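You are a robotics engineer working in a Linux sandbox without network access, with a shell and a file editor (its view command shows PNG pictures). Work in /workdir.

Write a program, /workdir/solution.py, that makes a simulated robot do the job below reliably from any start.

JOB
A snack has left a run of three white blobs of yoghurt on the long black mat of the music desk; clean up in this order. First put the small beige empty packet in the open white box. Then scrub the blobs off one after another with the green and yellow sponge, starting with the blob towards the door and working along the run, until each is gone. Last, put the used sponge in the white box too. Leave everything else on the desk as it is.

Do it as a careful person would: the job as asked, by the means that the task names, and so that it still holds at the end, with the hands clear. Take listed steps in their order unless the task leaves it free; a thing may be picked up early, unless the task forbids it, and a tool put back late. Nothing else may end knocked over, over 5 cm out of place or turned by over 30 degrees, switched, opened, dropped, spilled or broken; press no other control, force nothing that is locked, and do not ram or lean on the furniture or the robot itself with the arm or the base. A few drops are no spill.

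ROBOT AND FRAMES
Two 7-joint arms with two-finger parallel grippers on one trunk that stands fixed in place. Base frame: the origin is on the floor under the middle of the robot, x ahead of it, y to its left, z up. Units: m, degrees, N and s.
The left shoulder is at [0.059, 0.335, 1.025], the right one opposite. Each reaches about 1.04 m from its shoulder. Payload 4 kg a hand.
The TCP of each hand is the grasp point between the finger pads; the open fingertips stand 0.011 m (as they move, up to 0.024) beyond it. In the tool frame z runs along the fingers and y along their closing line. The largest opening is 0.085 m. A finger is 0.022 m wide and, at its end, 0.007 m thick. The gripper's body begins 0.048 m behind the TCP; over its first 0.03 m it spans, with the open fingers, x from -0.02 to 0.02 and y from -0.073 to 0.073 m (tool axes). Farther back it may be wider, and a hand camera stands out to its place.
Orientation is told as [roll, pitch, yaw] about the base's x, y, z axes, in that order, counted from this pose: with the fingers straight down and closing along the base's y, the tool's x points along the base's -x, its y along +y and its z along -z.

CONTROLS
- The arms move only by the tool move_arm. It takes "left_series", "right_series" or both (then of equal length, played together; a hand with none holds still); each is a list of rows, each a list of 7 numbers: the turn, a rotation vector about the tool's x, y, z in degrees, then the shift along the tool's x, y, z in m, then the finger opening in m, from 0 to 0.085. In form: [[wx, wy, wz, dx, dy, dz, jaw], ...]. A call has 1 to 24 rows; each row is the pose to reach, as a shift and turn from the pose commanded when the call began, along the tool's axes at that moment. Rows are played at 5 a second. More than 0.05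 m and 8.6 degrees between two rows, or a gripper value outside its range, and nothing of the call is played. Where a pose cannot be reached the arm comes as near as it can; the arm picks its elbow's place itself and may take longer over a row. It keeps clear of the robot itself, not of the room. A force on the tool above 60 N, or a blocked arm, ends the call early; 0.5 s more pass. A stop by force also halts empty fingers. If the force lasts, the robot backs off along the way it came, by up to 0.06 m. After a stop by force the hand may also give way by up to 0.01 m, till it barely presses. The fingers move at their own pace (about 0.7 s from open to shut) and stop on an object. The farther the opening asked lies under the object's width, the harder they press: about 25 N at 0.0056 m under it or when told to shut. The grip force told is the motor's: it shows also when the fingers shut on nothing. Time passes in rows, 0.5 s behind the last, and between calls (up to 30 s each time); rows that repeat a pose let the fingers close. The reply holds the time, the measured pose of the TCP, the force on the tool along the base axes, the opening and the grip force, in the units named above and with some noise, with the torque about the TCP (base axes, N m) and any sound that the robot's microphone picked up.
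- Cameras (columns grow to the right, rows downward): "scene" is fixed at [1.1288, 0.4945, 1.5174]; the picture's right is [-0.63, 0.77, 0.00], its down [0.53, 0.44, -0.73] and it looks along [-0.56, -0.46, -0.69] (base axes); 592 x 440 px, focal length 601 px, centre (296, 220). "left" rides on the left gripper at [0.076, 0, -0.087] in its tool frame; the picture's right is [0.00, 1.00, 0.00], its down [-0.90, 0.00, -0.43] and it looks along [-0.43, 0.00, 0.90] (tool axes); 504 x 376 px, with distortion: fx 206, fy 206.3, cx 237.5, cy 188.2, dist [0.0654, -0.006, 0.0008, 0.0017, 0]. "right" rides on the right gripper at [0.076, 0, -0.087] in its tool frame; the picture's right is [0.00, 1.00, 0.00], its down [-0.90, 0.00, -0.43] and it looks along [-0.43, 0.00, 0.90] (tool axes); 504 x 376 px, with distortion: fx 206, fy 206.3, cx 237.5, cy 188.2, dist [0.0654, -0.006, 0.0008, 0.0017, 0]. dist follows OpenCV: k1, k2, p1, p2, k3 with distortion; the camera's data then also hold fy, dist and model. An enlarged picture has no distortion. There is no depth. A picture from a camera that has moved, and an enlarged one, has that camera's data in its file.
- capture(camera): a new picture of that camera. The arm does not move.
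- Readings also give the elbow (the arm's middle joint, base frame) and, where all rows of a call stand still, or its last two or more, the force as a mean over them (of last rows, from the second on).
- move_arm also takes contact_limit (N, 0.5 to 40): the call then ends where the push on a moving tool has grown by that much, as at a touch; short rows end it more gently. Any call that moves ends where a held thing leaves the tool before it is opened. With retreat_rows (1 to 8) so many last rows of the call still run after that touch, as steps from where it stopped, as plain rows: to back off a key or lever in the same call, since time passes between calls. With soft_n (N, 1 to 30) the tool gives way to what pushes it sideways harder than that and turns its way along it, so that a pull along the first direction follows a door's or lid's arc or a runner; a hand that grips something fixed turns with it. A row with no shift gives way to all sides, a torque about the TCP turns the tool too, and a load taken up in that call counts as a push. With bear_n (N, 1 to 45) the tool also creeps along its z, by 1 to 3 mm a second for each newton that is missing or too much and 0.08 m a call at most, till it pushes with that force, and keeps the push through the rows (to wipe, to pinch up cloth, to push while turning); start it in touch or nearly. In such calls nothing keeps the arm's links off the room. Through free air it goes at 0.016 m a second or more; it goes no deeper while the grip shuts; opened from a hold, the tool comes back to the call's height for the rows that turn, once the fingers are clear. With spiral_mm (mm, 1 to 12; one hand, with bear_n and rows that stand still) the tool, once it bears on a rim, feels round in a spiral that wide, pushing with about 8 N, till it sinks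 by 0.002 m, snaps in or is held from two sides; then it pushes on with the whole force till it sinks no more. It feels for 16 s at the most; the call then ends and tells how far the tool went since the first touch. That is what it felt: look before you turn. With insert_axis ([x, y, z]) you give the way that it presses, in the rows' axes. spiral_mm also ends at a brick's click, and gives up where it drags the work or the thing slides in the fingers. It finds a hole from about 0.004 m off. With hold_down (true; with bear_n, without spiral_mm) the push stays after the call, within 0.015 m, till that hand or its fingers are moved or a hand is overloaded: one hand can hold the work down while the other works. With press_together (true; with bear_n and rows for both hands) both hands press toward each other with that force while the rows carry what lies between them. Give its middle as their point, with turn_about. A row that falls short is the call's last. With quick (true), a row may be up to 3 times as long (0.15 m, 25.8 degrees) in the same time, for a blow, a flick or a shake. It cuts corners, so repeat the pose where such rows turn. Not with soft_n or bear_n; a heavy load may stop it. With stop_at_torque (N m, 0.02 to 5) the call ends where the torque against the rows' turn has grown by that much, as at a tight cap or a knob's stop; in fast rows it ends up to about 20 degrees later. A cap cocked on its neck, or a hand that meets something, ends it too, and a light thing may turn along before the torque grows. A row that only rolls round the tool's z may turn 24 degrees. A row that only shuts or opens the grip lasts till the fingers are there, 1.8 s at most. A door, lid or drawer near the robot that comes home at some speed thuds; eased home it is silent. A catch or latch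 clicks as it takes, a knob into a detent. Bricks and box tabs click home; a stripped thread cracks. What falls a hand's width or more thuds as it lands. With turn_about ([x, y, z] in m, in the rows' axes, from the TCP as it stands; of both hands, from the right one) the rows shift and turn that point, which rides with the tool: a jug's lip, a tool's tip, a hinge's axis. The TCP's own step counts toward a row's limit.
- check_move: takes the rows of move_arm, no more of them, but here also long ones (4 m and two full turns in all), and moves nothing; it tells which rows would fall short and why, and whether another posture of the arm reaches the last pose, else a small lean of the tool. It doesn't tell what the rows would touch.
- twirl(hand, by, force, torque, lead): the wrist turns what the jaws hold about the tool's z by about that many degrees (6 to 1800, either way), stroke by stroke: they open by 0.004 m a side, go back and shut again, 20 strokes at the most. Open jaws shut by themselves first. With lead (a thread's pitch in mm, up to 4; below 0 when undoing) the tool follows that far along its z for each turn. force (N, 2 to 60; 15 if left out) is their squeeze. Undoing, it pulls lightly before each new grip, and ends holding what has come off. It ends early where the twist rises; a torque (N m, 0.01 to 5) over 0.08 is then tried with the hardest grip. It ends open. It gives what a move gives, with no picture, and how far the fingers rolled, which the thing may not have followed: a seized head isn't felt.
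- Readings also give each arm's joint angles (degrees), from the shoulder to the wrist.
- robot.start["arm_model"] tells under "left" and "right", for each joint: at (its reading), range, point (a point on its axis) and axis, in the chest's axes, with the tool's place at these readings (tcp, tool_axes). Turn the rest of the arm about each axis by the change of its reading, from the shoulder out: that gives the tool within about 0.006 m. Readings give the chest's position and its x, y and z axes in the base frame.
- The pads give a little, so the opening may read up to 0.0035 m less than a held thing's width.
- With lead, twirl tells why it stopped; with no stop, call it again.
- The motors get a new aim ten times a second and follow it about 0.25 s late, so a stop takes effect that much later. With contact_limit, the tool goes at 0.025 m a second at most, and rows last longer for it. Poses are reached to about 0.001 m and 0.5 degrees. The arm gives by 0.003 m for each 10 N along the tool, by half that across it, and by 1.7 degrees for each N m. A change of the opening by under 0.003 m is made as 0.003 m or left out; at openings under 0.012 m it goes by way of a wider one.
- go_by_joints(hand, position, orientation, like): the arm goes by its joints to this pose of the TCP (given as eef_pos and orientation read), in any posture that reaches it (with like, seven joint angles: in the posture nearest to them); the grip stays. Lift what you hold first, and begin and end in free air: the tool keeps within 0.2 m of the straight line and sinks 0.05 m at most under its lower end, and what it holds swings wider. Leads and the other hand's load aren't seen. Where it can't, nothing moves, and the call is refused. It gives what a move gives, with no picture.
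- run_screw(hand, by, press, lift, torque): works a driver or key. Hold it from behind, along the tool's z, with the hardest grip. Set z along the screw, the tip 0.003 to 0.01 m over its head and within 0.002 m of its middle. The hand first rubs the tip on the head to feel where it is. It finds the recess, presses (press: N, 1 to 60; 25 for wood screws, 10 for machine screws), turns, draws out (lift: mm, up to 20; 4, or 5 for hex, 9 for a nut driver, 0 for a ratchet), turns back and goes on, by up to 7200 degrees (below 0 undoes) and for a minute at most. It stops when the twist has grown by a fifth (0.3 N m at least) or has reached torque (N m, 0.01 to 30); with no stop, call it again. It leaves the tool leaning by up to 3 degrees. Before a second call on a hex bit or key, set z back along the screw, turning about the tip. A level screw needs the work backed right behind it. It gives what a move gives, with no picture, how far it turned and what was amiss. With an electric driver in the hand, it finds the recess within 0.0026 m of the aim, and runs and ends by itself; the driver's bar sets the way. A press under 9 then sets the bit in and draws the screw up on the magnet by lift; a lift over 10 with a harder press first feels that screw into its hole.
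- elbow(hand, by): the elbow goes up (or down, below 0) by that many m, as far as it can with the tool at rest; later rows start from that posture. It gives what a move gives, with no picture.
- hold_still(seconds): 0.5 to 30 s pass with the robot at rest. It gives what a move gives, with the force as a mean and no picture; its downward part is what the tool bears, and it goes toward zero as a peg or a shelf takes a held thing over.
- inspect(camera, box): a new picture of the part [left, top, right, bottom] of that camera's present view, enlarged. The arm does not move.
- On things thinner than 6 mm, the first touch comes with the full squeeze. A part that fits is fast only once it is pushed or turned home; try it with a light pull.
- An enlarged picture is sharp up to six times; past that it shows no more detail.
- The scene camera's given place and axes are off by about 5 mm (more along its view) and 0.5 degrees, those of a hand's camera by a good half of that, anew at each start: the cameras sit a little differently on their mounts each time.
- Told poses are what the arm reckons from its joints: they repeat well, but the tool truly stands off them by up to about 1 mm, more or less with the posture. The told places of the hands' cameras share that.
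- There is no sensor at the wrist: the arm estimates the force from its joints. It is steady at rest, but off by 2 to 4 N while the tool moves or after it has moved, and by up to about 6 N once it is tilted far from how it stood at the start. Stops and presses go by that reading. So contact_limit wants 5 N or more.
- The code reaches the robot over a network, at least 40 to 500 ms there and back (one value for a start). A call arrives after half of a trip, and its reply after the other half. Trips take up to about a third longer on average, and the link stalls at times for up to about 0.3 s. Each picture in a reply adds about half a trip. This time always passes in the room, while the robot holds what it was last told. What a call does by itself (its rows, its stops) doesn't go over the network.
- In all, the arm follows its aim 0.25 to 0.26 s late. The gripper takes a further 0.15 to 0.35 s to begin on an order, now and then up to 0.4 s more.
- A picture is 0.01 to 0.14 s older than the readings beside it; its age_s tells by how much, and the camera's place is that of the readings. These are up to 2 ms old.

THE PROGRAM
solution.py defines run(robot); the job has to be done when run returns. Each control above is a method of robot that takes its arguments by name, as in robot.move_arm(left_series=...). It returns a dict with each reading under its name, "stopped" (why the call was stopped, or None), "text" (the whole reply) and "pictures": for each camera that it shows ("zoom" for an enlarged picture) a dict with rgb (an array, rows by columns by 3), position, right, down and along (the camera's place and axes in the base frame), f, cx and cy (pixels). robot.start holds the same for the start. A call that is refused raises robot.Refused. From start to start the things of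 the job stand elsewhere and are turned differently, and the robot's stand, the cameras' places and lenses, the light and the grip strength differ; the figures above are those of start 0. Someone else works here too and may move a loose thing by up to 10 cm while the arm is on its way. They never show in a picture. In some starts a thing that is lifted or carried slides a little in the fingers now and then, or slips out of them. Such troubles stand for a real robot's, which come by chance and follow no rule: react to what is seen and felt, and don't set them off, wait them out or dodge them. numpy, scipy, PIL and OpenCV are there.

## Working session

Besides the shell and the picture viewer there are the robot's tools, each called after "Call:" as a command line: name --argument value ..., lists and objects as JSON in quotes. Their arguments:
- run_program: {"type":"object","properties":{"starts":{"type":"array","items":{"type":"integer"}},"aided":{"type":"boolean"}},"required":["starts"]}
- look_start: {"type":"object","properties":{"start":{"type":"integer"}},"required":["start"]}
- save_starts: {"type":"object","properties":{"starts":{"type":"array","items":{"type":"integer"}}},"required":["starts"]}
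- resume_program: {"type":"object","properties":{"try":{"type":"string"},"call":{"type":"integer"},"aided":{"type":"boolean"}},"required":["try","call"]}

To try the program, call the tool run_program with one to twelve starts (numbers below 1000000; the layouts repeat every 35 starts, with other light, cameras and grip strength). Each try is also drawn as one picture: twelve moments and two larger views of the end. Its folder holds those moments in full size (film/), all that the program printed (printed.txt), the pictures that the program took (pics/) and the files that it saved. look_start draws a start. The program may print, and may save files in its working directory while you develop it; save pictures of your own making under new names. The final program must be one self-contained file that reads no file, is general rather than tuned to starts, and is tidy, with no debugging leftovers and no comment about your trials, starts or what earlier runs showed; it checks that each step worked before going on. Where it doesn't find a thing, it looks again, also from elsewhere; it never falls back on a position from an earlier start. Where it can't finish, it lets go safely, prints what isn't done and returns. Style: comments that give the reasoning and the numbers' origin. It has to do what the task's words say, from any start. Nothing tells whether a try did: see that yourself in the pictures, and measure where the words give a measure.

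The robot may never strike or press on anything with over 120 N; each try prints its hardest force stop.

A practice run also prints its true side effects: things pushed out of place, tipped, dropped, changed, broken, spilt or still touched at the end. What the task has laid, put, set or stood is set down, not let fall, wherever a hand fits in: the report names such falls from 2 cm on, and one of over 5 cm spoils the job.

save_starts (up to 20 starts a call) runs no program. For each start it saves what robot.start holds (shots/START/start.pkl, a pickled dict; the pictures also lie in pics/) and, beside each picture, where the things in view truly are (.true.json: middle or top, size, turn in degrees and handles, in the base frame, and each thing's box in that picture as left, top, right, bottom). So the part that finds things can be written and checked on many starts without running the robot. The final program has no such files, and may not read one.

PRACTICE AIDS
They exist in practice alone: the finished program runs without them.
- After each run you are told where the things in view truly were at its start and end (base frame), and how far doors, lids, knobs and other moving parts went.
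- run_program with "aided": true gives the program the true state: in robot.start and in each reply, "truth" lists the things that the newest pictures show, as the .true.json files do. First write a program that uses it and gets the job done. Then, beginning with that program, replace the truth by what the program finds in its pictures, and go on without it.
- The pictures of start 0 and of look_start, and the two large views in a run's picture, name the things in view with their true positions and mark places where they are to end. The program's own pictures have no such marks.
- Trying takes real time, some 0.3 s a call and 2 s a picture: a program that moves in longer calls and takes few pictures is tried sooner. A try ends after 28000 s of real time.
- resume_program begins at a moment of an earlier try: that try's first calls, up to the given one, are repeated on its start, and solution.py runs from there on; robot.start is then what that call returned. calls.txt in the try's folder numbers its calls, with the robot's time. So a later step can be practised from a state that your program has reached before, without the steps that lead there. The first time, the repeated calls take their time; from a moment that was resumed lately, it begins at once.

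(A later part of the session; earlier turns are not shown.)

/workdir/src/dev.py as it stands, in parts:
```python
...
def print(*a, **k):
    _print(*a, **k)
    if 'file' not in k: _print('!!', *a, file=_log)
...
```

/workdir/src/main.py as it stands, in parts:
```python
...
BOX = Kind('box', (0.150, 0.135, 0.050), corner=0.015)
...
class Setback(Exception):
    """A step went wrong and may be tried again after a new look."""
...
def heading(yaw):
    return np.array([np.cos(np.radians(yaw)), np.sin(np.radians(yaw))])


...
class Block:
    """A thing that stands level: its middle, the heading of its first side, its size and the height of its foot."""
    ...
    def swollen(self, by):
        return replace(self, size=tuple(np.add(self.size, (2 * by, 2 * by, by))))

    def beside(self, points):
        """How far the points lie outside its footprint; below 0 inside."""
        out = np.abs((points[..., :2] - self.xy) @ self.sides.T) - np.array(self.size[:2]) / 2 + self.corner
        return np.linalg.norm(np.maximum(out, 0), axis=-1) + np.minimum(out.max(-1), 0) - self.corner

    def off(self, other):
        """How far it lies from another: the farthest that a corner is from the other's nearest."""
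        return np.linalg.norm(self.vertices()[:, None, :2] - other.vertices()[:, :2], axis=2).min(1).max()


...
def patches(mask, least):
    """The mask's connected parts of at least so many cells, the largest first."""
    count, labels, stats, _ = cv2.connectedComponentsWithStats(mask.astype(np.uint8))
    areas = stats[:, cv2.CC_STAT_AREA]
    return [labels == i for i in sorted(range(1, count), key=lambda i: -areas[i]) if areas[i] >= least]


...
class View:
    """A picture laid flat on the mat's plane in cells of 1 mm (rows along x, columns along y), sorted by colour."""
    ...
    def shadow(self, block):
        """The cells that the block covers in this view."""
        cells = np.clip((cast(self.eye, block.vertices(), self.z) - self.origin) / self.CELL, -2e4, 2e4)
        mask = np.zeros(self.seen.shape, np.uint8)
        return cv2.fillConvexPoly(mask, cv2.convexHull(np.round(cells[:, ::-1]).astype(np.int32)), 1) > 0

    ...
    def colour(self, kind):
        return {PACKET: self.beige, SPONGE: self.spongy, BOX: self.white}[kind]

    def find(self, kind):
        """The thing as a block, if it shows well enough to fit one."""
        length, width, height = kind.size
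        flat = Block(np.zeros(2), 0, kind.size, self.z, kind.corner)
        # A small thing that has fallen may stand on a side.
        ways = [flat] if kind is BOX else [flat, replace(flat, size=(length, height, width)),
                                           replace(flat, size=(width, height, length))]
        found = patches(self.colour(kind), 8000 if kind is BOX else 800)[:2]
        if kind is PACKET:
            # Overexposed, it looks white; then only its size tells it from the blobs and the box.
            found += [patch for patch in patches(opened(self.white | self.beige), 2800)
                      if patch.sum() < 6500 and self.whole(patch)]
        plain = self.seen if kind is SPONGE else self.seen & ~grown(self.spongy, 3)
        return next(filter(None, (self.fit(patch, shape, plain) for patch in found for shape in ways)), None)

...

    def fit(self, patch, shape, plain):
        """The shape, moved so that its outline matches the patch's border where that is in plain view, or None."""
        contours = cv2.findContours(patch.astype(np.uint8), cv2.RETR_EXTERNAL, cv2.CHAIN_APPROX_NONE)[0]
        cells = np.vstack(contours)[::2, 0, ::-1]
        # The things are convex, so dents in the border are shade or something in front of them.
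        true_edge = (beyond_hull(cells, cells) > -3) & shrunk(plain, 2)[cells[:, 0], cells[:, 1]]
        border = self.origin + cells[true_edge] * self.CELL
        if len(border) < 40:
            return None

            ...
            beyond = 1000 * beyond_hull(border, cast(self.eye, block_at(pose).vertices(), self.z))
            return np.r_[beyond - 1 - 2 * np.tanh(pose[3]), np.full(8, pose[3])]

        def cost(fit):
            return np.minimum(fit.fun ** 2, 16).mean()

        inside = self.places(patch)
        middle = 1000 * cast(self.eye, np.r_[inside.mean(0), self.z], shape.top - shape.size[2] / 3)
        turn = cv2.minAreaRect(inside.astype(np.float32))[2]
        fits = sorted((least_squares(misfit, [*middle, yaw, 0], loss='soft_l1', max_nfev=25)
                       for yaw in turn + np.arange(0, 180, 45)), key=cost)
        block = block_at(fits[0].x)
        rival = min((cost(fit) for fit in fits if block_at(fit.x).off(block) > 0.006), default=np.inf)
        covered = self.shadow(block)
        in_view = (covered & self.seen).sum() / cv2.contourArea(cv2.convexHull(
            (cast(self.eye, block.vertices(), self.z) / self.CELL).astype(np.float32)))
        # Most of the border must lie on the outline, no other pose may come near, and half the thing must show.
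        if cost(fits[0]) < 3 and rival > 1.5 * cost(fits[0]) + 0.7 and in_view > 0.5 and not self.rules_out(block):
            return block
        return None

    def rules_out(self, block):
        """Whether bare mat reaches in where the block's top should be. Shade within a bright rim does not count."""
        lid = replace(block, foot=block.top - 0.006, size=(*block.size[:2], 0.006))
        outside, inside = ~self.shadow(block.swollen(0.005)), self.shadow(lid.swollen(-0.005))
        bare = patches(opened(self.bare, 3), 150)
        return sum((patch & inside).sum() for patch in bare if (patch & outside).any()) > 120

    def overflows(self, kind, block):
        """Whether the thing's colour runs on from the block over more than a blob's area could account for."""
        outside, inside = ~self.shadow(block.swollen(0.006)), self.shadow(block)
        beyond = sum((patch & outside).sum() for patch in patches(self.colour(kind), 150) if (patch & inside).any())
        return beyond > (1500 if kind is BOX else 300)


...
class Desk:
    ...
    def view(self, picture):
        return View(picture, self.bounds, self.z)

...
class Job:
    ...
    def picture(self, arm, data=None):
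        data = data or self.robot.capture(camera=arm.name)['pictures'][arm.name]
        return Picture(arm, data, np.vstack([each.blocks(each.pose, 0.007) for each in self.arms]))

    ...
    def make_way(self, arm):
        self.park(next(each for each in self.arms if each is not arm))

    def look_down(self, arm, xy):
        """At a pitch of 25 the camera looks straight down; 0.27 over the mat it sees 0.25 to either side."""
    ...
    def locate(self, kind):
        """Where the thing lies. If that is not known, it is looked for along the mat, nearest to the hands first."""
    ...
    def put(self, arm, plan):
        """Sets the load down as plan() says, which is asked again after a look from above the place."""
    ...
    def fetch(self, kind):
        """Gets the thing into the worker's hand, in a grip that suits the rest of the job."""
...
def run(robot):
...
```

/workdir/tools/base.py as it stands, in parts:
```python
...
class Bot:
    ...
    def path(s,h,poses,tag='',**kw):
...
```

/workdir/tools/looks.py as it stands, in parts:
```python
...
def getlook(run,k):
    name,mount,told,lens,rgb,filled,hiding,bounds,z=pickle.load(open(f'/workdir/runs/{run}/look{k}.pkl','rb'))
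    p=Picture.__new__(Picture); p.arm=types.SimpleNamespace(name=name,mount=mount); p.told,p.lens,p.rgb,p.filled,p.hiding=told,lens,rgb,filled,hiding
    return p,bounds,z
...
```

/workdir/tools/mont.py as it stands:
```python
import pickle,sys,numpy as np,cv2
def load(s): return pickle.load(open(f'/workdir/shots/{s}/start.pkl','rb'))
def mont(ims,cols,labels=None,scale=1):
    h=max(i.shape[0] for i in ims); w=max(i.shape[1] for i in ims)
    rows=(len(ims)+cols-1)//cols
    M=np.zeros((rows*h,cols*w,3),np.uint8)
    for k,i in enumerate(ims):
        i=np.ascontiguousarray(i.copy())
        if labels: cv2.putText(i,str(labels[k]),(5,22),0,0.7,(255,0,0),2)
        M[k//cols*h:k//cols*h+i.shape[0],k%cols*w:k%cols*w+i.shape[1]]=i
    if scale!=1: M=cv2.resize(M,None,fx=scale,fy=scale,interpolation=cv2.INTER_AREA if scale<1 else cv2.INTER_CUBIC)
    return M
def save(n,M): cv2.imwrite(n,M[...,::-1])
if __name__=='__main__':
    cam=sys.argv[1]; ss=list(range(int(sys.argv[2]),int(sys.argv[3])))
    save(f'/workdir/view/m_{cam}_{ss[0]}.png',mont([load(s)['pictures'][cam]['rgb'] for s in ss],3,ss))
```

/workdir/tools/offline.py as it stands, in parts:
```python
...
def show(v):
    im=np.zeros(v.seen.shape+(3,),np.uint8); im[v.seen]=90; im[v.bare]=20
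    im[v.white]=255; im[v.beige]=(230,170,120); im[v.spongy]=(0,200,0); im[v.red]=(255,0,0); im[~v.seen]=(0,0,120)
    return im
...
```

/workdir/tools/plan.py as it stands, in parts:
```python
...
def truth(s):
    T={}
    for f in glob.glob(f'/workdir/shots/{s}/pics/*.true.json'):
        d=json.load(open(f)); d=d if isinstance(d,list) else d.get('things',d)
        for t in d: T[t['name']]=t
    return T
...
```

```bash
cd /workdir && sed -n 800,1200p src/main.py; cat src/dev.py; cat mk.sh; ls tools runs
```

```text
        for _ in range(8):
            try:
                return step(*arguments)
            except Setback as setback:
                print(f'Trying again: {setback}.')
        raise Stuck('too many setbacks')

    # Looking

    def picture(self, arm, data=None):
        data = data or self.robot.capture(camera=arm.name)['pictures'][arm.name]
        return Picture(arm, data, np.vstack([each.blocks(each.pose, 0.007) for each in self.arms]))

    def look(self, arm):
        self.desk.update(self.picture(arm), held=next((each.grip.kind for each in self.arms if each.grip), None))

    def travel(self, arm, goal):
        arm.travel(goal, self.desk.z + CRUISE)

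    def park(self, arm):
        """Out of the other arm's way and clear of the desk."""
        place = np.array([0.52, 0.42 * arm.side, self.desk.z + 0.25, 180 * arm.side, 35, 0, OPEN])
        if not arm.is_at(place, 0.01):
            self.travel(arm, place)

    def make_way(self, arm):
        self.park(next(each for each in self.arms if each is not arm))

    def look_down(self, arm, xy):
        """At a pitch of 25 the camera looks straight down; 0.27 over the mat it sees 0.25 to either side."""
        self.make_way(arm)
        front = self.desk.bounds[0, 0] + 0.04
        if arm.grip:
            # A load hides what lies under it, so the look is from the side, and from lower down in case it slips.
            place, jaw = (front + 0.01, xy[1] - 0.17 * arm.side, self.desk.z + 0.12), arm.grip.shut
        else:
            place, jaw = (max(xy[0] - 0.04, front), xy[1], self.desk.z + 0.16), OPEN
        self.travel(arm, np.array([*place, 180 * arm.side, 28, 0, jaw]))
        self.look(arm)

    def locate(self, kind):
        """Where the thing lies. If that is not known, it is looked for along the mat, nearest to the hands first."""
        (front, right), (back, left) = self.desk.bounds
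        active = min(self.arms, key=lambda arm: arm.pose[2])
        places = sorted(np.linspace(right + 0.1, left - 0.1, 7), key=lambda y: abs(y - active.pose[1]))
        for x, y in product((front + 0.09, back - 0.06), places):
            if kind in self.desk.things:
                break
            arm = next((arm for arm in self.arms if arm.grip), None) or max(self.arms, key=lambda arm: arm.side * y)
            # A loaded hand looks only from places that it can reach over the mat.
            if not arm.grip or arm.side * y > 0:
                self.look_down(arm, (x, y))
        if kind not in self.desk.things:
            raise Stuck(f'the {kind.name} is nowhere to be seen on the mat')
        return self.desk.things[kind]

    def find_door(self):
        """Tilts a hand up from its upright start so that its camera looks across the desk, then to either side."""
        for yaw, arm in product((0, -40, 40), self.arms[::-1]):
            self.travel(arm, np.array([0.5, 0.3 * arm.side, 1.15, yaw, -45, 0, OPEN]))
            door = self.picture(arm).door()
            if door is not None:
                return door
        raise Stuck('the door is nowhere to be seen')

    def survey(self):
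        """Maps the desk, calibrates the cameras, puts the blobs in order and gives the hands their roles."""
        door, desk, pictures = self.find_door(), self.desk, []
        for arm in self.arms[::-1]:
            arm.swing(np.array([0.58, 0.22 * arm.side, 1.02, 180 * arm.side, 35, 0, OPEN]))
        for x, y in ((0.58, 0.22), (0.64, 0.15), (0.52, 0.30)):
            for arm in self.arms:
                self.travel(arm, np.array([x, y * arm.side, 1.02, 180 * arm.side, 35, 0, OPEN]))
                pictures.append(self.picture(arm))
            if desk.survey(pictures):
                break
        else:
            raise Stuck('no mat with three blobs is to be seen')
        calibrate(pictures, desk)
        desk.survey(pictures)
        # Close pictures with the hand turned tell a camera's shift on its mount from a shift of the blobs.
        close = []
        for arm, yaws in zip(self.arms[::-1], ((110,), (190, 100))):
            self.make_way(arm)
            for yaw in arm.side * np.array(yaws):
                xy = np.mean(desk.blobs, axis=0) + 0.055 * heading(yaw)
                self.travel(arm, np.array([*xy, desk.z + 0.12, yaw, 30, 0, OPEN]))
                close.append(self.picture(arm))
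        calibrate(pictures + close, desk)
        if not desk.survey(pictures):
            raise Stuck('the pictures disagree on the blobs')
        for picture in pictures + close:
            desk.update(picture)
        run = max((a - b for a, b in combinations(desk.blobs, 2)), key=np.linalg.norm)
        desk.blobs.sort(key=lambda blob: -np.sign(run @ door) * (blob @ run))
        if self.locate(BOX).xy[1] < np.mean(desk.blobs, axis=0)[1]:
            self.helper, self.worker = self.arms

    # Moving things

    def pick(self, arm, grip, pose):
        """Takes the thing, with one look from above it and one more before the fingers close."""
        kind, planned = grip.kind, self.desk.things[grip.kind]
        self.make_way(arm)
        self.travel(arm, with_jaw(pose, grip.wide))
        self.look(arm)
        block = self.desk.things.get(kind)
        if block is None or block.off(planned) > 0.008:
            raise Setback(f'the {kind.name} is not where it was')
        pose = grip.pose(block.xy, pose[3] + (block.yaw - planned.yaw + 90) % 180 - 90, block.foot)
        if self.desk.hand_clearance(with_jaw(pose, grip.wide), but=[kind], blobs=False) < 0:
            raise Setback(f'something is in the way of the {kind.name}')
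        self.travel(arm, with_jaw(pose, grip.wide))
        if arm.lower(pose) > 0.004:
            raise Setback(f'the fingers met something above the {kind.name}')
        self.look(arm)
        if kind not in self.desk.things or np.linalg.norm(self.desk.things[kind].xy - block.xy) > 0.008:
            raise Setback(f'the {kind.name} moved while the hand came down')
        del self.desk.things[kind]
        arm.close(grip)
        self.travel(arm, arm.aim)

    def put(self, arm, plan):
        """Sets the load down as plan() says, which is asked again after a look from above the place."""
        down, free = plan()
        for _ in range(3):
            self.travel(arm, down)
            self.look(arm)
            down, free = plan()
            if np.linalg.norm((down - arm.aim)[:2]) < 0.015:
                break
        self.travel(arm, down)
        kind, box = arm.grip.kind, self.desk.things.get(BOX)
        # A load that has slid down in the fingers touches early; one that lands on the box's rim, 0.04 early.
        if arm.lower(shifted(down, z=-0.001)) > 0.022:
            self.desk.things.pop(BOX, None)
            raise Setback(f'the {kind.name} met something on its way down')
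        if box is not None and box.beside(down) < 0 and self.desk.view(self.picture(arm)).rules_out(box.swollen(-0.01)):
            del self.desk.things[BOX]
            raise Setback('the box moved while the hand came down')
        arm.release(with_jaw(arm.aim + free - down, free[6]))
        if kind.soft:
            self.shed(arm, kind)
        self.travel(arm, arm.aim)

    def shed(self, arm, kind):
        """Foam can cling to a pad. Sliding the open fingers along it strips it off, against a wall if need be."""
        rest = arm.aim
        for way in (1, -1, 1):
            slides = (shifted(rest, way * length * heading(rest[3])) for length in (0.032, 0.024, 0.016))
            end = next((pose for pose in slides if self.desk.hand_clearance(pose, but=[PACKET]) > 0.002
                        and arm.stretch(pose) < REACH), rest)
            arm.play([*line(arm.aim, end, 0.01), end])
            self.travel(arm, end)
            # Only if it has stayed behind does it show the outline of a flat block on the ground.
            block = self.desk.view(self.picture(arm)).find(kind)
            if block is not None and block.size == kind.size:
                return
            arm.lower(end)

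    def lay_down(self, arm):
        """Lays the arm's load on a free place of the mat, ready for the worker."""
        def plan():
            pose = self.desk.relay(arm, arm.grip, self.worker)
            if pose is None:
                raise Stuck(f'there is no free place for the {arm.grip.kind.name}')
            return pose, with_jaw(pose, arm.grip.wide)

        self.put(arm, plan)
        self.look(arm)

    def choose_grasp(self, kind):
        """The worker's grasp if it has a lasting one; else the best by which either hand can pass the thing on."""
        block = self.locate(kind)
        direct = self.desk.lasting_grasp(self.worker, kind, block)
        if direct:
            return self.worker, *direct[1:]
        options = [(cost, arm, grip, pose) for arm in self.arms for cost, grip, pose in
                   self.desk.grasps(arm, kind, block)]
        for _, arm, grip, pose in sorted(options, key=lambda option: option[0]):
            if self.desk.relay(arm, grip, self.worker) is not None:
                return arm, grip, pose
        raise Stuck(f'neither hand can take the {kind.name} where it lies')

    def fetch(self, kind):
        """Gets the thing into the worker's hand, in a grip that suits the rest of the job."""
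        for _ in range(3):
            if not any(arm.grip for arm in self.arms):
                self.pick(*self.choose_grasp(kind))
            if self.worker.grip and self.desk.suits(self.worker, self.worker.grip):
                return
            self.lay_down(next(arm for arm in self.arms if arm.grip))
        raise Setback(f'the {kind.name} does not come to lie well')

    def stowed(self, kind):
        self.locate(kind)
        self.locate(BOX)
        return kind in self.desk.things and self.desk.in_box(kind)

    def stow(self, kind):
        """Puts the thing in the box, and looks whether it lies there."""
        def plan():
            if kind is SPONGE:
                self.locate(PACKET)
            self.locate(BOX)
            poses = self.desk.stowing(self.worker, self.worker.grip)
            if poses is None:
                raise Stuck(f'the hand cannot get into the box with the {kind.name}')
            return poses

        if any(arm.grip for arm in self.arms) or not self.stowed(kind):
            self.fetch(kind)
            self.look_down(self.worker, self.locate(BOX).xy)
            self.put(self.worker, plan)
            self.look_down(self.worker, self.locate(BOX).xy)
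            if not self.stowed(kind):
                raise Setback(f'the {kind.name} does not lie in the box')

    # Scrubbing

    def watch(self, blob):
        """Sets the helper beside the run, low enough to see under the lifted sponge; returns a way to look."""
        helper, yaw = self.helper, 110 * self.helper.side
        self.travel(helper, np.array([*blob + 0.25 * heading(yaw), self.desk.z + 0.09, yaw, 55, 0, OPEN]))
        picture = self.picture(helper)
        area = Block(blob, 0, (6 * BLOB_RADIUS, 6 * BLOB_RADIUS, 0), self.desk.z)
        pixels = np.clip(picture.pixels(area.vertices()), 0, picture.rgb.shape[1::-1])
        box = [int(value) for value in (*np.maximum(pixels.min(0) - 6, 0), *pixels.max(0))]
        return lambda: self.picture(helper, self.robot.inspect(camera=helper.name, box=box)['pictures']['zoom'])

    def rub(self, spot, depth):
        """Rubs the sponge round over the spot, pressed down by that depth, and lifts it out of the helper's view."""
        worker = self.worker
        ring = self.desk.stroke(worker, worker.grip, spot, self.desk.blobs[1:])
        if ring is None:
            raise Setback('the sponge cannot get at the yoghurt')
        middle = np.mean(ring, axis=0)
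        self.travel(worker, middle)
        # The foam is the spring that sets the force: 3 mm give 5 to 10 N. It is coming down as it starts to circle.
        way = line(worker.aim, shifted(middle, z=0.010), 0.02) + [shifted(pose, z=-depth) for pose in ring * 4]
        stopped = worker.play(way[:24])
        self.travel(worker, np.r_[self.desk.blobs[0] + (0, 0.03 * worker.side), middle[2:]])
        if stopped:
            raise Setback(f'the scrubbing was stopped ({stopped})')

    def scrub(self, number):
        """Scrubs the first blob that is left, then what remains of it, till the helper sees no more."""
        blob, spared = self.desk.blobs[0], self.desk.blobs[1:]
        self.fetch(SPONGE)
        self.look(self.worker)
        close_up = self.watch(blob)
        spot, depth, before = blob, 0.003, np.inf
        for _ in range(6):
            self.rub(spot, depth)
            left = self.desk.residue(close_up(), blob, spared)
            if not len(left):
                break
            if len(left) > 0.7 * before:
                depth = min(depth + 0.0015, 0.006)
            # Next comes the middle of as much as the sponge covers at once.
            together = np.linalg.norm(left[::3, None] - left, axis=2) < 0.025
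            spot, before = left[together[together.sum(1).argmax()]].mean(0), len(left)
        else:
            # A drop is some 5 square mm, a blob 1300.
            if len(left) > 30:
                self.stains.append(number)
        self.desk.blobs.pop(0)

    def leave(self):
        """Sets down what is still held, where it can, and takes both hands away."""
        for arm in sorted(self.arms, key=lambda arm: arm.grip is None):
            if arm.grip:
                try:
                    self.lay_down(arm)
                except (Setback, Stuck):
                    if arm.grip:
                        arm.lower(shifted(arm.aim, z=self.desk.z - arm.blocks(arm.aim)[..., 2].min()))
                        arm.release(with_jaw(arm.aim, arm.grip.loose))
            if abs(arm.aim[3]) > 60:
                self.park(arm)


def run(robot):
    job = Job(robot)
    steps = [('look over the desk', job.survey),
             ('put the packet in the box', job.stow, PACKET),
             *((f'scrub off blob {number}', job.scrub, number) for number in (1, 2, 3)),
             ('put the sponge in the box', job.stow, SPONGE)]
    try:
        while steps:
            job.persist(*steps[0][1:])
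            steps.pop(0)
    except (Stuck, robot.Refused) as reason:
        print(f'Giving up: {reason}.')
    undone = [f'scrub off the rest of blob {number}' for number in job.stains] + [step[0] for step in steps]
    try:
        job.persist(job.leave)
    except (Stuck, robot.Refused):
        undone.append('take the hands away')
    print(f'Not done: {"; ".join(undone)}.' if undone else 'The desk is clean.')


# ---- development logging (not part of the final program)
import time as _time, traceback as _tb, pickle as _pk, sys as _sys
_log = open('log.txt', 'w', buffering=1)
_st = {'n': 0, 'truth': None, 't': 0, 'k': 0}
_N = {PACKET: 'empty packet', SPONGE: 'sponge', BOX: 'storage box'}
def _L(*a): print(*a, file=_log)
def _f(a, n=3): return '[' + ' '.join(f'{x:.{n}f}' for x in a) + ']'
def _who():
    return '>'.join(f.name for f in _tb.extract_stack()[:-2] if f.name in
                    'survey find_door locate look_down park pick put lay_down stow watch rub scrub leave travel lower close release swing shed'.split())
class _Proxy:
    def __init__(s, r): s._r = r; s.start = r.start; s.Refused = r.Refused; s.keep(r.start)
    def keep(s, rep):
        if rep.get('truth'):
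            t = rep['truth']; t = t['things'] if isinstance(t, dict) else t
            _st['truth'] = {x['name']: x for x in t}
    def __getattr__(s, name):
        def call(**kw):
            _st['n'] += 1
            try: rep = getattr(s._r, name)(**kw)
            except s.Refused as e:
                _L(_st['n'], name, 'REFUSED', e, _who()); raise
            s.keep(rep)
            if 'left_eef_pos' in rep:
                hands = [h for h in ('left', 'right') if f'{h}_series' in kw or kw.get('hand') == h] or []
                _st['t'] = rep['time_s']
                txt = ' '.join(f"{h[0]}{len(kw.get(h+'_series', []))} {_f(rep[h+'_eef_pos'],4)} ypr{_f(rep[h+'_orientation'][::-1],0)} w{rep[h+'_width']*1000:.1f} g{rep[h+'_grip_force']:.1f} F{_f(rep[h+'_wrist_force'],1)} q7 {rep[h+'_joint angles'][6]:.0f}" for h in hands)
                extra = {k: v for k, v in rep.items() if k in ('sound', 'sounds', 'heard') and v}
                _L(_st['n'], f"t{rep['time_s']:.1f}", name if name != 'move_arm' else '', _who(), txt, 'STOP ' + str(rep['stopped']) if rep['stopped'] else '', extra or '')
                _st.setdefault('texts', open('texts.txt', 'w', buffering=1)).write(f"--{_st['n']}\n{rep['text']}\n") if 'texts' not in _st else _st['texts'].write(f"--{_st['n']}\n{rep['text']}\n")
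            return rep
        return call
def _show(v):
    im = np.zeros(v.seen.shape + (3,), np.uint8); im[v.seen] = 90; im[v.bare] = 20
    im[v.white] = 255; im[v.beige] = (230, 170, 120); im[v.spongy] = (0, 200, 0); im[v.red] = (255, 0, 0); im[~v.seen] = (0, 0, 120)
    return im
_upd = Desk.update
def _update(self, picture, held=None):
    before = dict(self.things); _upd(self, picture, held); out = []
    for kind in _N:
        b = self.things.get(kind); tr = (_st['truth'] or {}).get(_N[kind])
        if b is before.get(kind): continue
        if b is None: out.append(f'{kind.name} LOST'); continue
        e = f" err{_f((b.xy - tr['centre'][:2]) * 1000, 0)}" + (f"{(b.yaw - tr['yaw'] + 90) % 180 - 90:.0f}" if 'yaw' in tr else '') if tr else ''
        out.append(f"{kind.name} {_f(b.xy)} y{b.yaw:.0f} h{b.size[2]*1000:.0f}{' GUESS' if self.seen_from[kind] > 9 else ''}{e}")
    _st['k'] += 1
    _L(f"{_st['n']}   look{_st['k']}", picture.arm.name[0], '; '.join(out))
    _pk.dump((picture.arm.name, picture.arm.mount, picture.told, picture.lens, picture.rgb, picture.filled, picture.hiding, self.bounds, self.z), open(f"look{_st['k']}.pkl", 'wb'))
Desk.update = _update
_res = Desk.residue
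def _residue(self, picture, blob, spared):
    left = _res(self, picture, blob, spared)
    _L(f"{_st['n']}   residue", len(left), _f((left.mean(0) - blob) * 1000, 0) if len(left) else '')
    return left
Desk.residue = _residue
_sur = Job.survey
def _survey(self):
    _sur(self); d = self.desk
    _L('   survey', d.z, _f(d.bounds.ravel()), [_f(b) for b in d.blobs], self.worker.name, [_f(a.mount * 1000, 1) for a in self.arms])
Job.survey = _survey
_print = print
def print(*a, **k):
    _print(*a, **k)
    if 'file' not in k: _print('!!', *a, file=_log)
_run = run
def run(robot):
    t = _time.process_time()
    try: _run(_Proxy(robot))
    except Exception: _L(_tb.format_exc()); raise
    _print(f"calls {_st['n']} time {_st['t']:.0f} cpu {_time.process_time() - t:.0f}")
#!/bin/sh
cd /workdir && python3 -m py_compile src/main.py && if [ "$1" = final ]; then cp src/main.py solution.py; else cat src/main.py src/dev.py > solution.py; fi
runs:
002_start1
004_start0
005_start0
006_start0
007_start0
008_start1
008_start2
008_start4
009_start0
009_start11
009_start14
009_start15
009_start16
009_start18
009_start2
009_start23
009_start25
009_start30
009_start5
009_start9
010_start0
010_start2
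010_start9
011_start9
012_start9
013_start1
013_start10
013_start11
013_start13
013_start14
013_start20
013_start3
013_start4
013_start5
013_start7
013_start8
013_start9

tools:
base.py
geo.py
last.py
lg.sh
looks.py
mont.py
offline.py
plan.py
zm.py
```

```bash
cd /workdir && cat tools/plan.py tools/looks.py tools/lg.sh tools/last.py; cat /tmp/t8.py; cat runs/013_start9/printed.txt | cut -c1-300 | tail -30
```

```text
import sys,json,glob; sys.path.insert(0,'/workdir/tools')
from offline import *
def truth(s):
    T={}
    for f in glob.glob(f'/workdir/shots/{s}/pics/*.true.json'):
        d=json.load(open(f)); d=d if isinstance(d,list) else d.get('things',d)
        for t in d: T[t['name']]=t
    return T
def setup(s):
    T=truth(s); r=FakeRobot(); r.start=mont.load(s); job=Job(r); desk=job.desk
    d=np.array(T['sponge']['centre'][:2])-[.765,.01]
    desk.bounds=np.array([[.623,-.445],[.858,.434]])+d; desk.keyboard=np.array([.02,.858+d[0]-.02*d[1]])
    desk.blobs=[np.array(b)+d for b in ([.67,-.16],[.67,-.07],[.67,.02])]
    for kind in NAME:
        tr=T[NAME[kind]]; desk.things[kind]=Block(np.array(tr['centre'][:2]),tr.get('yaw',90),kind.size,.753,kind.corner); desk.seen_from[kind]=.3
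    return job,d
def lies(grip,pose,foot):
    c=placed(grip.corners(),pose); return grip.block(c.mean(0)[:2],pose[3],foot)
def fetch(job,kind,log):
    desk=job.desk
    for _ in range(3):
        arm,grip,pose=job.choose_grasp(kind); del desk.things[kind]
        log.append(f'{arm.name[0]}:{kind.name[0]} y{pose[3]:.0f} p{grip.pitch} r{grip.roll} w{grip.size[1]*1000:.0f}')
        if arm is job.worker and desk.suits(arm,grip): return grip
        p=desk.relay(arm,grip,job.worker); desk.things[kind]=lies(grip,p,.753); log.append(f'-> {desk.things[kind].xy.round(2)} y{p[3]:.0f}')
def stow(job,grip,log):
    desk=job.desk; p=desk.stowing(job.worker,grip)
    if p is None: raise Stuck('nostow '+grip.kind.name)
    b=lies(grip,p[0],.756); desk.things[grip.kind]=b; low=placed(grip.corners(),p[0])[:,2].min()
    log.append(f'box y{p[0][3]:.0f} dp{p[0][4]-grip.pitch:.0f} dr{p[0][5]-grip.roll:.0f} off{1000*np.linalg.norm(b.xy-desk.things[BOX].xy):.0f}'+(' STACK' if low>.76 else ''))
def sim(job):
    log=[]; desk=job.desk
    try:
        stow(job,fetch(job,PACKET,log),log); g=fetch(job,SPONGE,log)
        while desk.blobs:
            ring=desk.stroke(job.worker,g,desk.blobs[0],desk.blobs[1:]); m=np.mean(ring,0)
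            log.append(f's{m[3]:.0f}/{1000*np.linalg.norm(lies(g,m,.753).xy-desk.blobs[0]):.0f}/{1000*np.linalg.norm((ring[0]-m)[:2]):.0f}'); desk.blobs.pop(0)
        stow(job,g,log)
    except Stuck as e: log.append('STUCK '+str(e))
    return log
if __name__=='__main__':
    for s in eval(sys.argv[1]):
        job,d=setup(s); t=time.time(); log=sim(job)
        print(s,d.round(2),'%.1fs'%(time.time()-t),' | '.join(log),flush=True)
import sys,pickle; sys.path.insert(0,'/workdir/tools')
from offline import *
def getlook(run,k):
    name,mount,told,lens,rgb,filled,hiding,bounds,z=pickle.load(open(f'/workdir/runs/{run}/look{k}.pkl','rb'))
    p=Picture.__new__(Picture); p.arm=types.SimpleNamespace(name=name,mount=mount); p.told,p.lens,p.rgb,p.filled,p.hiding=told,lens,rgb,filled,hiding
    return p,bounds,z
if __name__=='__main__':
    ims=[];lab=[]; mode=sys.argv[1]
    for a in sys.argv[2:]:
        run,ks=a.split(':'); run=run.replace('_','_start')
        for k in ks.split(','):
            p,b,z=getlook(run,k); im=p.rgb.copy()
            if 'c' in mode:
                cv2.drawContours(im,cv2.findContours(p.clear().astype(np.uint8),cv2.RETR_LIST,cv2.CHAIN_APPROX_NONE)[0],-1,(255,0,255),1)
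            ims.append(im); lab.append(f'{run[4:]} {k}')
            if 'm' in mode:
                m=show(View(p,b,z))[::-1,::-1]; ims.append(cv2.resize(m,(504,int(504*m.shape[0]/m.shape[1])),interpolation=cv2.INTER_AREA)); lab.append('')
    mont.save('view/a.png',mont.mont(ims,4,lab,.8))
#!/bin/sh
# usage: lg.sh run start from to
awk -v a=$3 -v b=$4 '{ if ($1 ~ /^[0-9]+$/) n=$1; if (n>=a && n<=b) print }' /workdir/runs/$1_start$2/log.txt | sed 's/>travel>travel/>tr/; s/ q7 [-0-9]*//' | cut -c1-175
import sys,glob,cv2; sys.path.insert(0,'/workdir/tools'); import mont
f=sorted(glob.glob(f'/workdir/runs/{sys.argv[1]}*/pics/*.png'))[-int(sys.argv[2]):]
ims=[]
for x in f:
    im=cv2.imread(x)[...,::-1]
    im=cv2.resize(im,(400,300),interpolation=cv2.INTER_AREA) if 'scene' in x or 'zoom' in x else cv2.resize(im[90:370,60:433],(400,300))
    ims.append(im)
mont.save('/workdir/view/a.png',mont.mont(ims,4,[x[-14:-4] for x in f]))
import sys; sys.path.insert(0,'/workdir/tools')
from looks import *
for run,xy,yaw,ks in (('010_start0',[.719,.316],142,range(1,26)),('010_start2',[.746,.135],39,range(1,25)),('010_start9',[.651,.354],29,range(1,31))):
    b=Block(np.array(xy),yaw,BOX.size,.753,BOX.corner); out=[]
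    for k in ks:
        p,bo,z=getlook(run,k); v=View(p,bo,z); f=v.find(BOX)
        out.append(f"{k}:{'F%.0f'%(1000*f.off(b)) if f else ''}{'R' if v.rules_out(b) else ''}{'O' if v.overflows(BOX,b) else ''}")
    print(run,' '.join(o for o in out if o[-1]!=':'))
Trying again: the packet moved while the hand came down.
Trying again: the box moved while the hand came down.
Giving up: the box is nowhere to be seen on the mat.
Not done: put the packet in the box; scrub off blob 1; scrub off blob 2; scrub off blob 3; put the sponge in the box.
calls 59 time 103 cpu 4
```

View /workdir/start0/pics/000_scene.png

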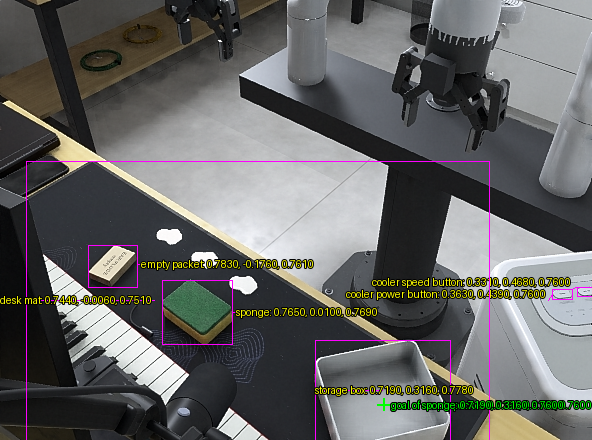

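```bash
cd /workdir && sh tools/lg.sh 013 9 0 70 | grep -E "look|!!|close|release" | cut -c1-170; cat tools/offline.py | head -60
```

```text
16   look1 l sponge [0.713 0.061] y90 h32 err[-2 1]; box [0.650 0.351] y29 h50 err[-1 -3]-0
16   look2 r packet [0.615 -0.213] y4 h16 err[-1 0]1
16   look3 r sponge [0.712 0.058] y90 h32 err[-3 -2]
16   look4 l packet [0.614 -0.212] y3 h16 err[-2 1]0; sponge [0.712 0.058] y90 h32 err[-3 -2]
16   look5 l packet [0.614 -0.213] y3 h16 err[-2 -0]-0
18   look6 l packet [0.615 -0.213] y3 h16 err[-1 0]-0
21   look7 l packet [0.645 -0.127] y7 h16 err[-1 -1]-0
!! Trying again: the packet moved while the hand came down.
23   look8 l 
26   look9 l packet [0.645 -0.125] y7 h16 err[-1 1]-0
27 t58.0  stow>pick>close l2 [0.6410 -0.1276 0.7813] ypr[-174 15 -0] w43.2 g17.3 F[-2.2 -0.6 -0.9]  
29 t62.1  stow>look_down>tr l9 [0.6230 0.1804 0.8734] ypr[-180 28 -0] w43.2 g17.7 F[-2.0 -1.1 -1.2]  
30   look10 l sponge [0.712 0.062] y90 h32 err[-3 2]; box [0.649 0.353] y28 h50 err[-2 -1]-1
32   look11 l 
!! Trying again: the box moved while the hand came down.
36 t74.5  stow>locate>look_down>tr l17 [0.6228 0.2114 0.8726] ypr[180 28 -0] w43.2 g17.9 F[-1.3 -1.0 -1.4]  
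37   look12 l sponge [0.713 0.061] y90 h32 err[-2 1]
38 t76.1  stow>locate>look_down>tr l4 [0.6222 0.0991 0.8721] ypr[180 28 -0] w43.2 g18.0 F[-1.8 -0.6 -2.8]  
39   look13 l sponge [0.713 0.060] y90 h32 err[-2 0]
40 t77.6  stow>locate>look_down>tr l4 [0.6227 -0.0128 0.8719] ypr[180 28 -0] w43.2 g17.7 F[-0.6 0.2 -2.4]  
41   look14 l sponge [0.712 0.057] y90 h32 err[-3 -3]
42 t79.9  stow>locate>look_down>tr l4 [0.6216 -0.1249 0.8721] ypr[180 28 -0] w43.2 g17.6 F[-0.9 -0.4 -1.0]  
43   look15 l 
44 t83.4  stow>locate>look_down>tr l10 [0.6224 0.2109 0.8726] ypr[180 28 -0] w43.2 g16.5 F[-1.7 0.3 -0.2]  
45   look16 l 
46 t85.7  stow>locate>look_down>tr l4 [0.6224 0.0998 0.8723] ypr[180 28 -0] w43.2 g17.7 F[-1.7 -1.0 -2.0]  
47   look17 l sponge [0.713 0.061] y90 h32 err[-2 1]
48 t87.5  stow>locate>look_down>tr l4 [0.6216 -0.0127 0.8725] ypr[180 28 -0] w43.2 g17.7 F[-1.9 -1.0 -1.6]  
49   look18 l sponge [0.713 0.058] y91 h32 err[-2 -2]
50 t89.0  stow>locate>look_down>tr l4 [0.6215 -0.1248 0.8723] ypr[180 28 -0] w43.2 g18.0 F[-0.5 -0.1 -2.3]  
51   look19 l 
!! Giving up: the box is nowhere to be seen on the mat.
53   look20 l sponge [0.713 0.061] y90 h32 err[-2 1]
56 t98.6  leave>lay_down>put>release l2 [0.6253 0.1690 0.7811] ypr[164 15 -0] w64.4 g0.1 F[-0.2 -0.7 -0.2]  
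58   look21 l packet [0.628 0.169] y163 h16 err[-2 1]0; sponge [0.713 0.062] y90 h32 err[-2 2]
!! Not done: put the packet in the box; scrub off blob 1; scrub off blob 2; scrub off blob 3; put the sponge in the box.
import sys,pickle,time,types
sys.path.insert(0,'/workdir/tools'); sys.path.insert(0,'/workdir/src')
from main import *
import mont
S=[0,2,5,9,11,14,15,16,18,23,25,30]
class FakeRobot:
    def __init__(s): s.start=mont.load(0)
def tool_of(data):
    cam=np.array([data['right'],data['down'],data['along']])
    C=np.array([[0,1,0],[-.9,0,-.43],[-.43,0,.9]]); C/=np.linalg.norm(C,axis=1,keepdims=True)
    R=cam.T@C; return R,data['position']-R@[.076,0,-.087]
def pic(arm,data,jaw=.085):
    R,p=tool_of(data); return Picture(arm,data,hand_parts(jaw)@R.T+p)
def show(v):
    im=np.zeros(v.seen.shape+(3,),np.uint8); im[v.seen]=90; im[v.bare]=20
    im[v.white]=255; im[v.beige]=(230,170,120); im[v.spongy]=(0,200,0); im[v.red]=(255,0,0); im[~v.seen]=(0,0,120)
    return im
NAME={PACKET:'empty packet',SPONGE:'sponge',BOX:'storage box'}
if __name__=='__main__':
  r=FakeRobot(); rows=[]
  for s in S:
    o=pickle.load(open(f'/workdir/runs/009_start{s}/out.pkl','rb')); T=o['truth']
    d=np.array(T['desk mat']['centre'][:2])-[.744,-.006]
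    L,Rr=Arm(r,'left'),Arm(r,'right')
    P={k:pic(L if k[0]=='l' else Rr,o[k]) for k in o if k!='truth'}
    door=P['door'].door(); desk=Desk(); t=time.time()
    sv=[P['lsurvey'],P['rsurvey']]; ok=desk.survey(sv); calibrate(sv,desk); z1=desk.z; desk.survey(sv)
    calibrate(sv+[P['rnear'],P['lnear'],P['lside']],desk); ok2=desk.survey(sv)
    print(s,ok,ok2,'door %.0f'%np.degrees(np.arctan2(door[1],door[0])),'z',round(z1,4),desk.z,'bounds',(desk.bounds-d).round(3).ravel(),'kb',(np.polyval(desk.keyboard,d[1]+np.array([-.3,0,.3]))-d[0]).round(3),'blobs',((np.array(sorted(desk.blobs,key=lambda b:b[1]))-d-[[.67,-.16],[.67,-.07],[.67,.02]])*1000).round(1).ravel(),'t %.1f'%(time.time()-t))
    for k,p in P.items():
        if k=='door': continue
        v=desk.view(p)
        for kind in NAME:
            t=time.time(); b=v.find(kind); t=time.time()-t
            tr=T[NAME[kind]]; tb=Block(np.array(tr['centre'][:2]),tr.get('yaw',90),kind.size,.753,kind.corner)
            sh=v.shadow(tb); vis=(sh&v.seen).sum()/max(1,sh.sum())
            rows.append((s,k,kind.name,b and b.off(tb),b and (b.size,b.foot)==(kind.size,.753),vis,v.rules_out(tb),t))
  for name in('packet','sponge','box'):
    for k in P:
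        R=[x for x in rows if x[1:3]==(k,name)]
        if not R: continue
        e=[x[3] for x in R if x[3] is not None]
        print(name,k,'found',len(e),'maxerr %.1f'%(1000*max(e+[0])),[x[0] for x in R if x[3] and x[3]>.01],'wrongshape',[x[0] for x in R if x[4] is False],'missed',[(x[0],round(x[5],2)) for x in R if x[3] is None and x[5]>.6],'falseout',[x[0] for x in R if x[6]],'t %.2f'%max(x[7] for x in R))
```

```bash
cd /workdir && python3 tools/looks.py x 013_9:6,7,9,10,11,12,14,15,16,19,20,21
```

```text
(no output)
```

View /workdir/view/a.png

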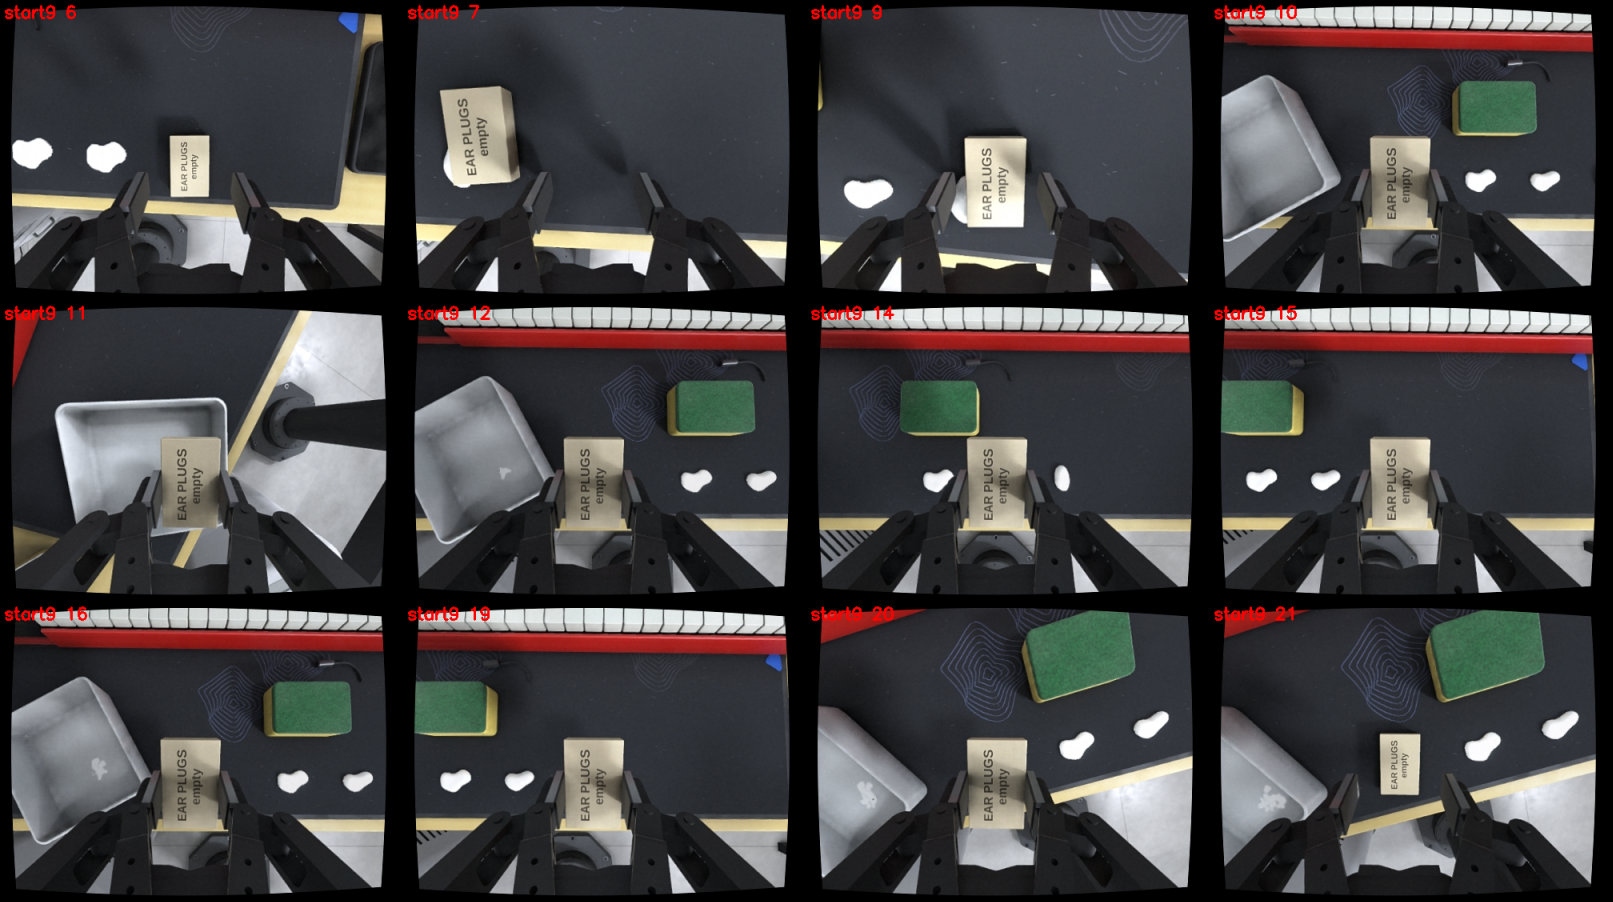

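```bash
cd /workdir && cp src/main.py src/main_v13.py && python3 - <<'E'
import re
p='src/main.py'; s=open(p).read()
def rep(a,b,n=1):
    global s
    assert s.count(a)==n,(s.count(a),a)
    s=s.replace(a,b)
rep('''        kind, box = arm.grip.kind, self.desk.things.get(BOX)
''','''        kind = arm.grip.kind
''')
rep('''        if box is not None and box.beside(down) < 0 and self.desk.view(self.picture(arm)).rules_out(box.swollen(-0.01)):
            del self.desk.things[BOX]
            raise Setback('the box moved while the hand came down')
''','')
rep('''            self.fetch(kind)
            self.look_down(self.worker, self.locate(BOX).xy)
            self.put(self.worker, plan)
''','''            self.fetch(kind)
            self.make_way(self.worker)
            self.put(self.worker, plan)
''')
rep('''    def find(self, kind):
        """The thing as a block, if it shows well enough to fit one."""
''','''    def find(self, kind, yaw=None):
        """The thing as a block, if it shows well enough to fit one. With its yaw about known, a corner is enough."""
''')
rep('''        found = patches(self.colour(kind), 8000 if kind is BOX else 800)[:2]
''','''        found = patches(self.colour(kind), 3000 if kind is BOX else 800)[:2]
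''')
rep('''(self.fit(patch, shape, plain) for patch in found for shape in ways)''','''(self.fit(patch, shape, plain, yaw) for patch in found for shape in ways)''')
rep('''    def fit(self, patch, shape, plain):
''','''    def fit(self, patch, shape, plain, yaw):
''')
rep('''        turn = cv2.minAreaRect(inside.astype(np.float32))[2]
        fits = sorted((least_squares(misfit, [*middle, yaw, 0], loss='soft_l1', max_nfev=25)
                       for yaw in turn + np.arange(0, 180, 45)), key=cost)
''','''        if yaw is None:
            starts = [(*middle, cv2.minAreaRect(inside.astype(np.float32))[2] + turn) for turn in range(0, 180, 45)]
        else:
            starts = [(*middle + 25 * heading(yaw + turn), yaw) for turn in range(45, 360, 90)]
        fits = sorted((least_squares(misfit, [*start, 0], loss='soft_l1', max_nfev=25) for start in starts), key=cost)
''')
rep('''        # Most of the border must lie on the outline, no other pose may come near, and half the thing must show.
        if cost(fits[0]) < 3 and rival > 1.5 * cost(fits[0]) + 0.7 and in_view > 0.5 and not self.rules_out(block):
            return block
        return None
''','''        # Most of the border must lie on the outline, no other pose may come near, and enough of the thing must show.
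        good = cost(fits[0]) < 3 and rival > 1.5 * cost(fits[0]) + 0.7 and in_view > (0.5 if yaw is None else 0.25)
        return block if good and not self.rules_out(block) else None
''')
open(p,'w').write(s)
E
cat > /tmp/t9.py <<'E'
import sys,re,glob; sys.path.insert(0,'/workdir/tools')
from looks import *
from plan import truth
from multiprocessing import Pool
def one(run):
    s=int(run.split('start')[1]); tr=truth(s)['storage box']
    b=Block(np.array(tr['centre'][:2]),tr['yaw'],BOX.size,.753,BOX.corner); out=[]
    L=open(f'/workdir/runs/{run}/log.txt').read().split('\n')
    for k in range(1,len(glob.glob(f'/workdir/runs/{run}/look*.pkl'))+1):
        p,bo,z=getlook(run,k); v=View(p,bo,z); f=v.find(BOX); g=v.find(BOX,b.yaw+6)
        sh=v.shadow(b); n=(sh&v.seen).sum()
        if n<4000 and not f and not g: continue
        loaded=len(p.hiding)>20
        out.append(f"{k}{'L' if loaded else ''}:{'F%.0f'%(1000*f.off(b)) if f else ''}{'G%.0f'%(1000*g.off(b)) if g else ''}{'R' if v.rules_out(b) else ''}{'O' if v.overflows(BOX,b) else ''}{'' if f or g else '(%d)'%(n/1000)}")
    return run[4:]+' '+' '.join(out)
if __name__=='__main__':
    runs=[r.split('/')[-1] for r in sorted(glob.glob('/workdir/runs/013_*')+glob.glob('/workdir/runs/010_*'))]
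    with Pool(4) as P:
        for o in P.imap(one,runs): print(o)
E
nproc; time python3 /tmp/t9.py
```

```text
2
start0 1:F2G2 8L:(12) 9:(9) 10:(7) 12:F2G2 13:(5) 15L:F2G2 16L:G1 17:F1G1 24L:(6) 25:F1G1
start2 1:F2G2 2:F3G3 4:G4 12:(6) 15L:G2 16:F1G1 22L:G14 23L:(6) 24:F1G1
start9 1:F3G3 8L:G2 9:F2G2 15L:(4) 16:R(27) 17:G1 18:F2G2 19:G3 20:(6) 24:(18) 25:G2 26:(12)
start1 1:F2G2 8L:F1G1 9L:G2 10:F1G1 16L:F1G1 17L:(5) 18:F1G1
start10 1:F3G3 8L:(9) 9:(8) 10:(10) 12:F19 13:G2 15L:F3G3 16L:G1 17:F2G2 23L:F3G3 24L:(4) 25:F3G3
start11 1:F0G0 2:(7) 4:(6) 11L:F2G2 12:F3G3 13:F3G3 14:(12) 15L:F3G3 16L:G2 17:F2G2 23L:F4G4 24L:(5) 25:F2G2
start13 1:F3G3 8L:G7 9:(9) 10:(9) 12L:F4G4 13L:G2 14L:F4G4 15L:F4G4 16L:G2 17L:F5G5 18L:F4G4 19L:G2 20L:F5G5 21L:F4G4 22L:G2 23L:F4G4 24L:F4G4 25L:G2 26L:F4G4 27L:(24) 28L:G2 29L:F4G4 30L:(25) 31L:G2 32L:F4G4 33L:F4G4 34L:G2 35L:G18 36:(11)
start14 1:F3G3 8L:F3G3 9:F3G3 10:(19) 11:(7) 12L:F2G2 13L:G2 14:F2G2 19L:(4) 20L:F3G3 21L:(6) 22:F2G2
start20 1:F1G1 8L:(21) 9L:(6) 10:(25) 16L:(21) 18:G1
start3 1:F1G1 9L:(17) 14L:F2G2 15L:G1 16L:(20) 17L:F1G1 18L:F2G2 19L:G1 20L:(19) 21L:F1G1 22L:F2G2 23L:G1 24L:(19) 25L:F1G1 26L:F2G2 27L:G1 28L:(19) 29L:F1G1 30L:F1G1 31L:G1 32L:(19) 33L:F1G1 34L:F2G2 35L:G1 36L:(19) 37L:F2G2 38L:F2G2 39L:G1 40L:F2G4
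start4 1:F3G3 8L:(5) 9:(4) 12L:G3 13L:G1 14L:G4 15L:(5) 17L:G4 18L:(5)
start5 1:F3G3 12L:F3G3 13L:G2 14:F2G2 20L:F3G3 21L:(7) 22:F2G2
start7 1:F1G1 8L:(5) 9:(4) 10:(8) 12L:F2G2 13L:G1 14:F1G1 20L:F1G1 21L:(5) 22:F0G0
start8 1:F4G4 2:(5) 10:(8) 13L:G7 14:G5 15:G6 16:(4) 17:F3G3 18:G7 20L:F4G4 21L:G2 22:F2G2 27L:(5) 28L:F3G3 29L:(7) 30:F2G2
start9 1:F4G4 10L:F3G3 11L:G3 12L:G4 13L:(7) 16L:G4 17L:(8) 20L:(14) 21:(11)
real	0m12.684s
user	0m24.192s
sys	0m0.321s
```

```bash
cd /workdir && python3 tools/looks.py m 013_10:12 010_2:22 013_13:35 010_9:16 013_20:16,18 013_1:17 013_3:16
```

```text
(no output)
```

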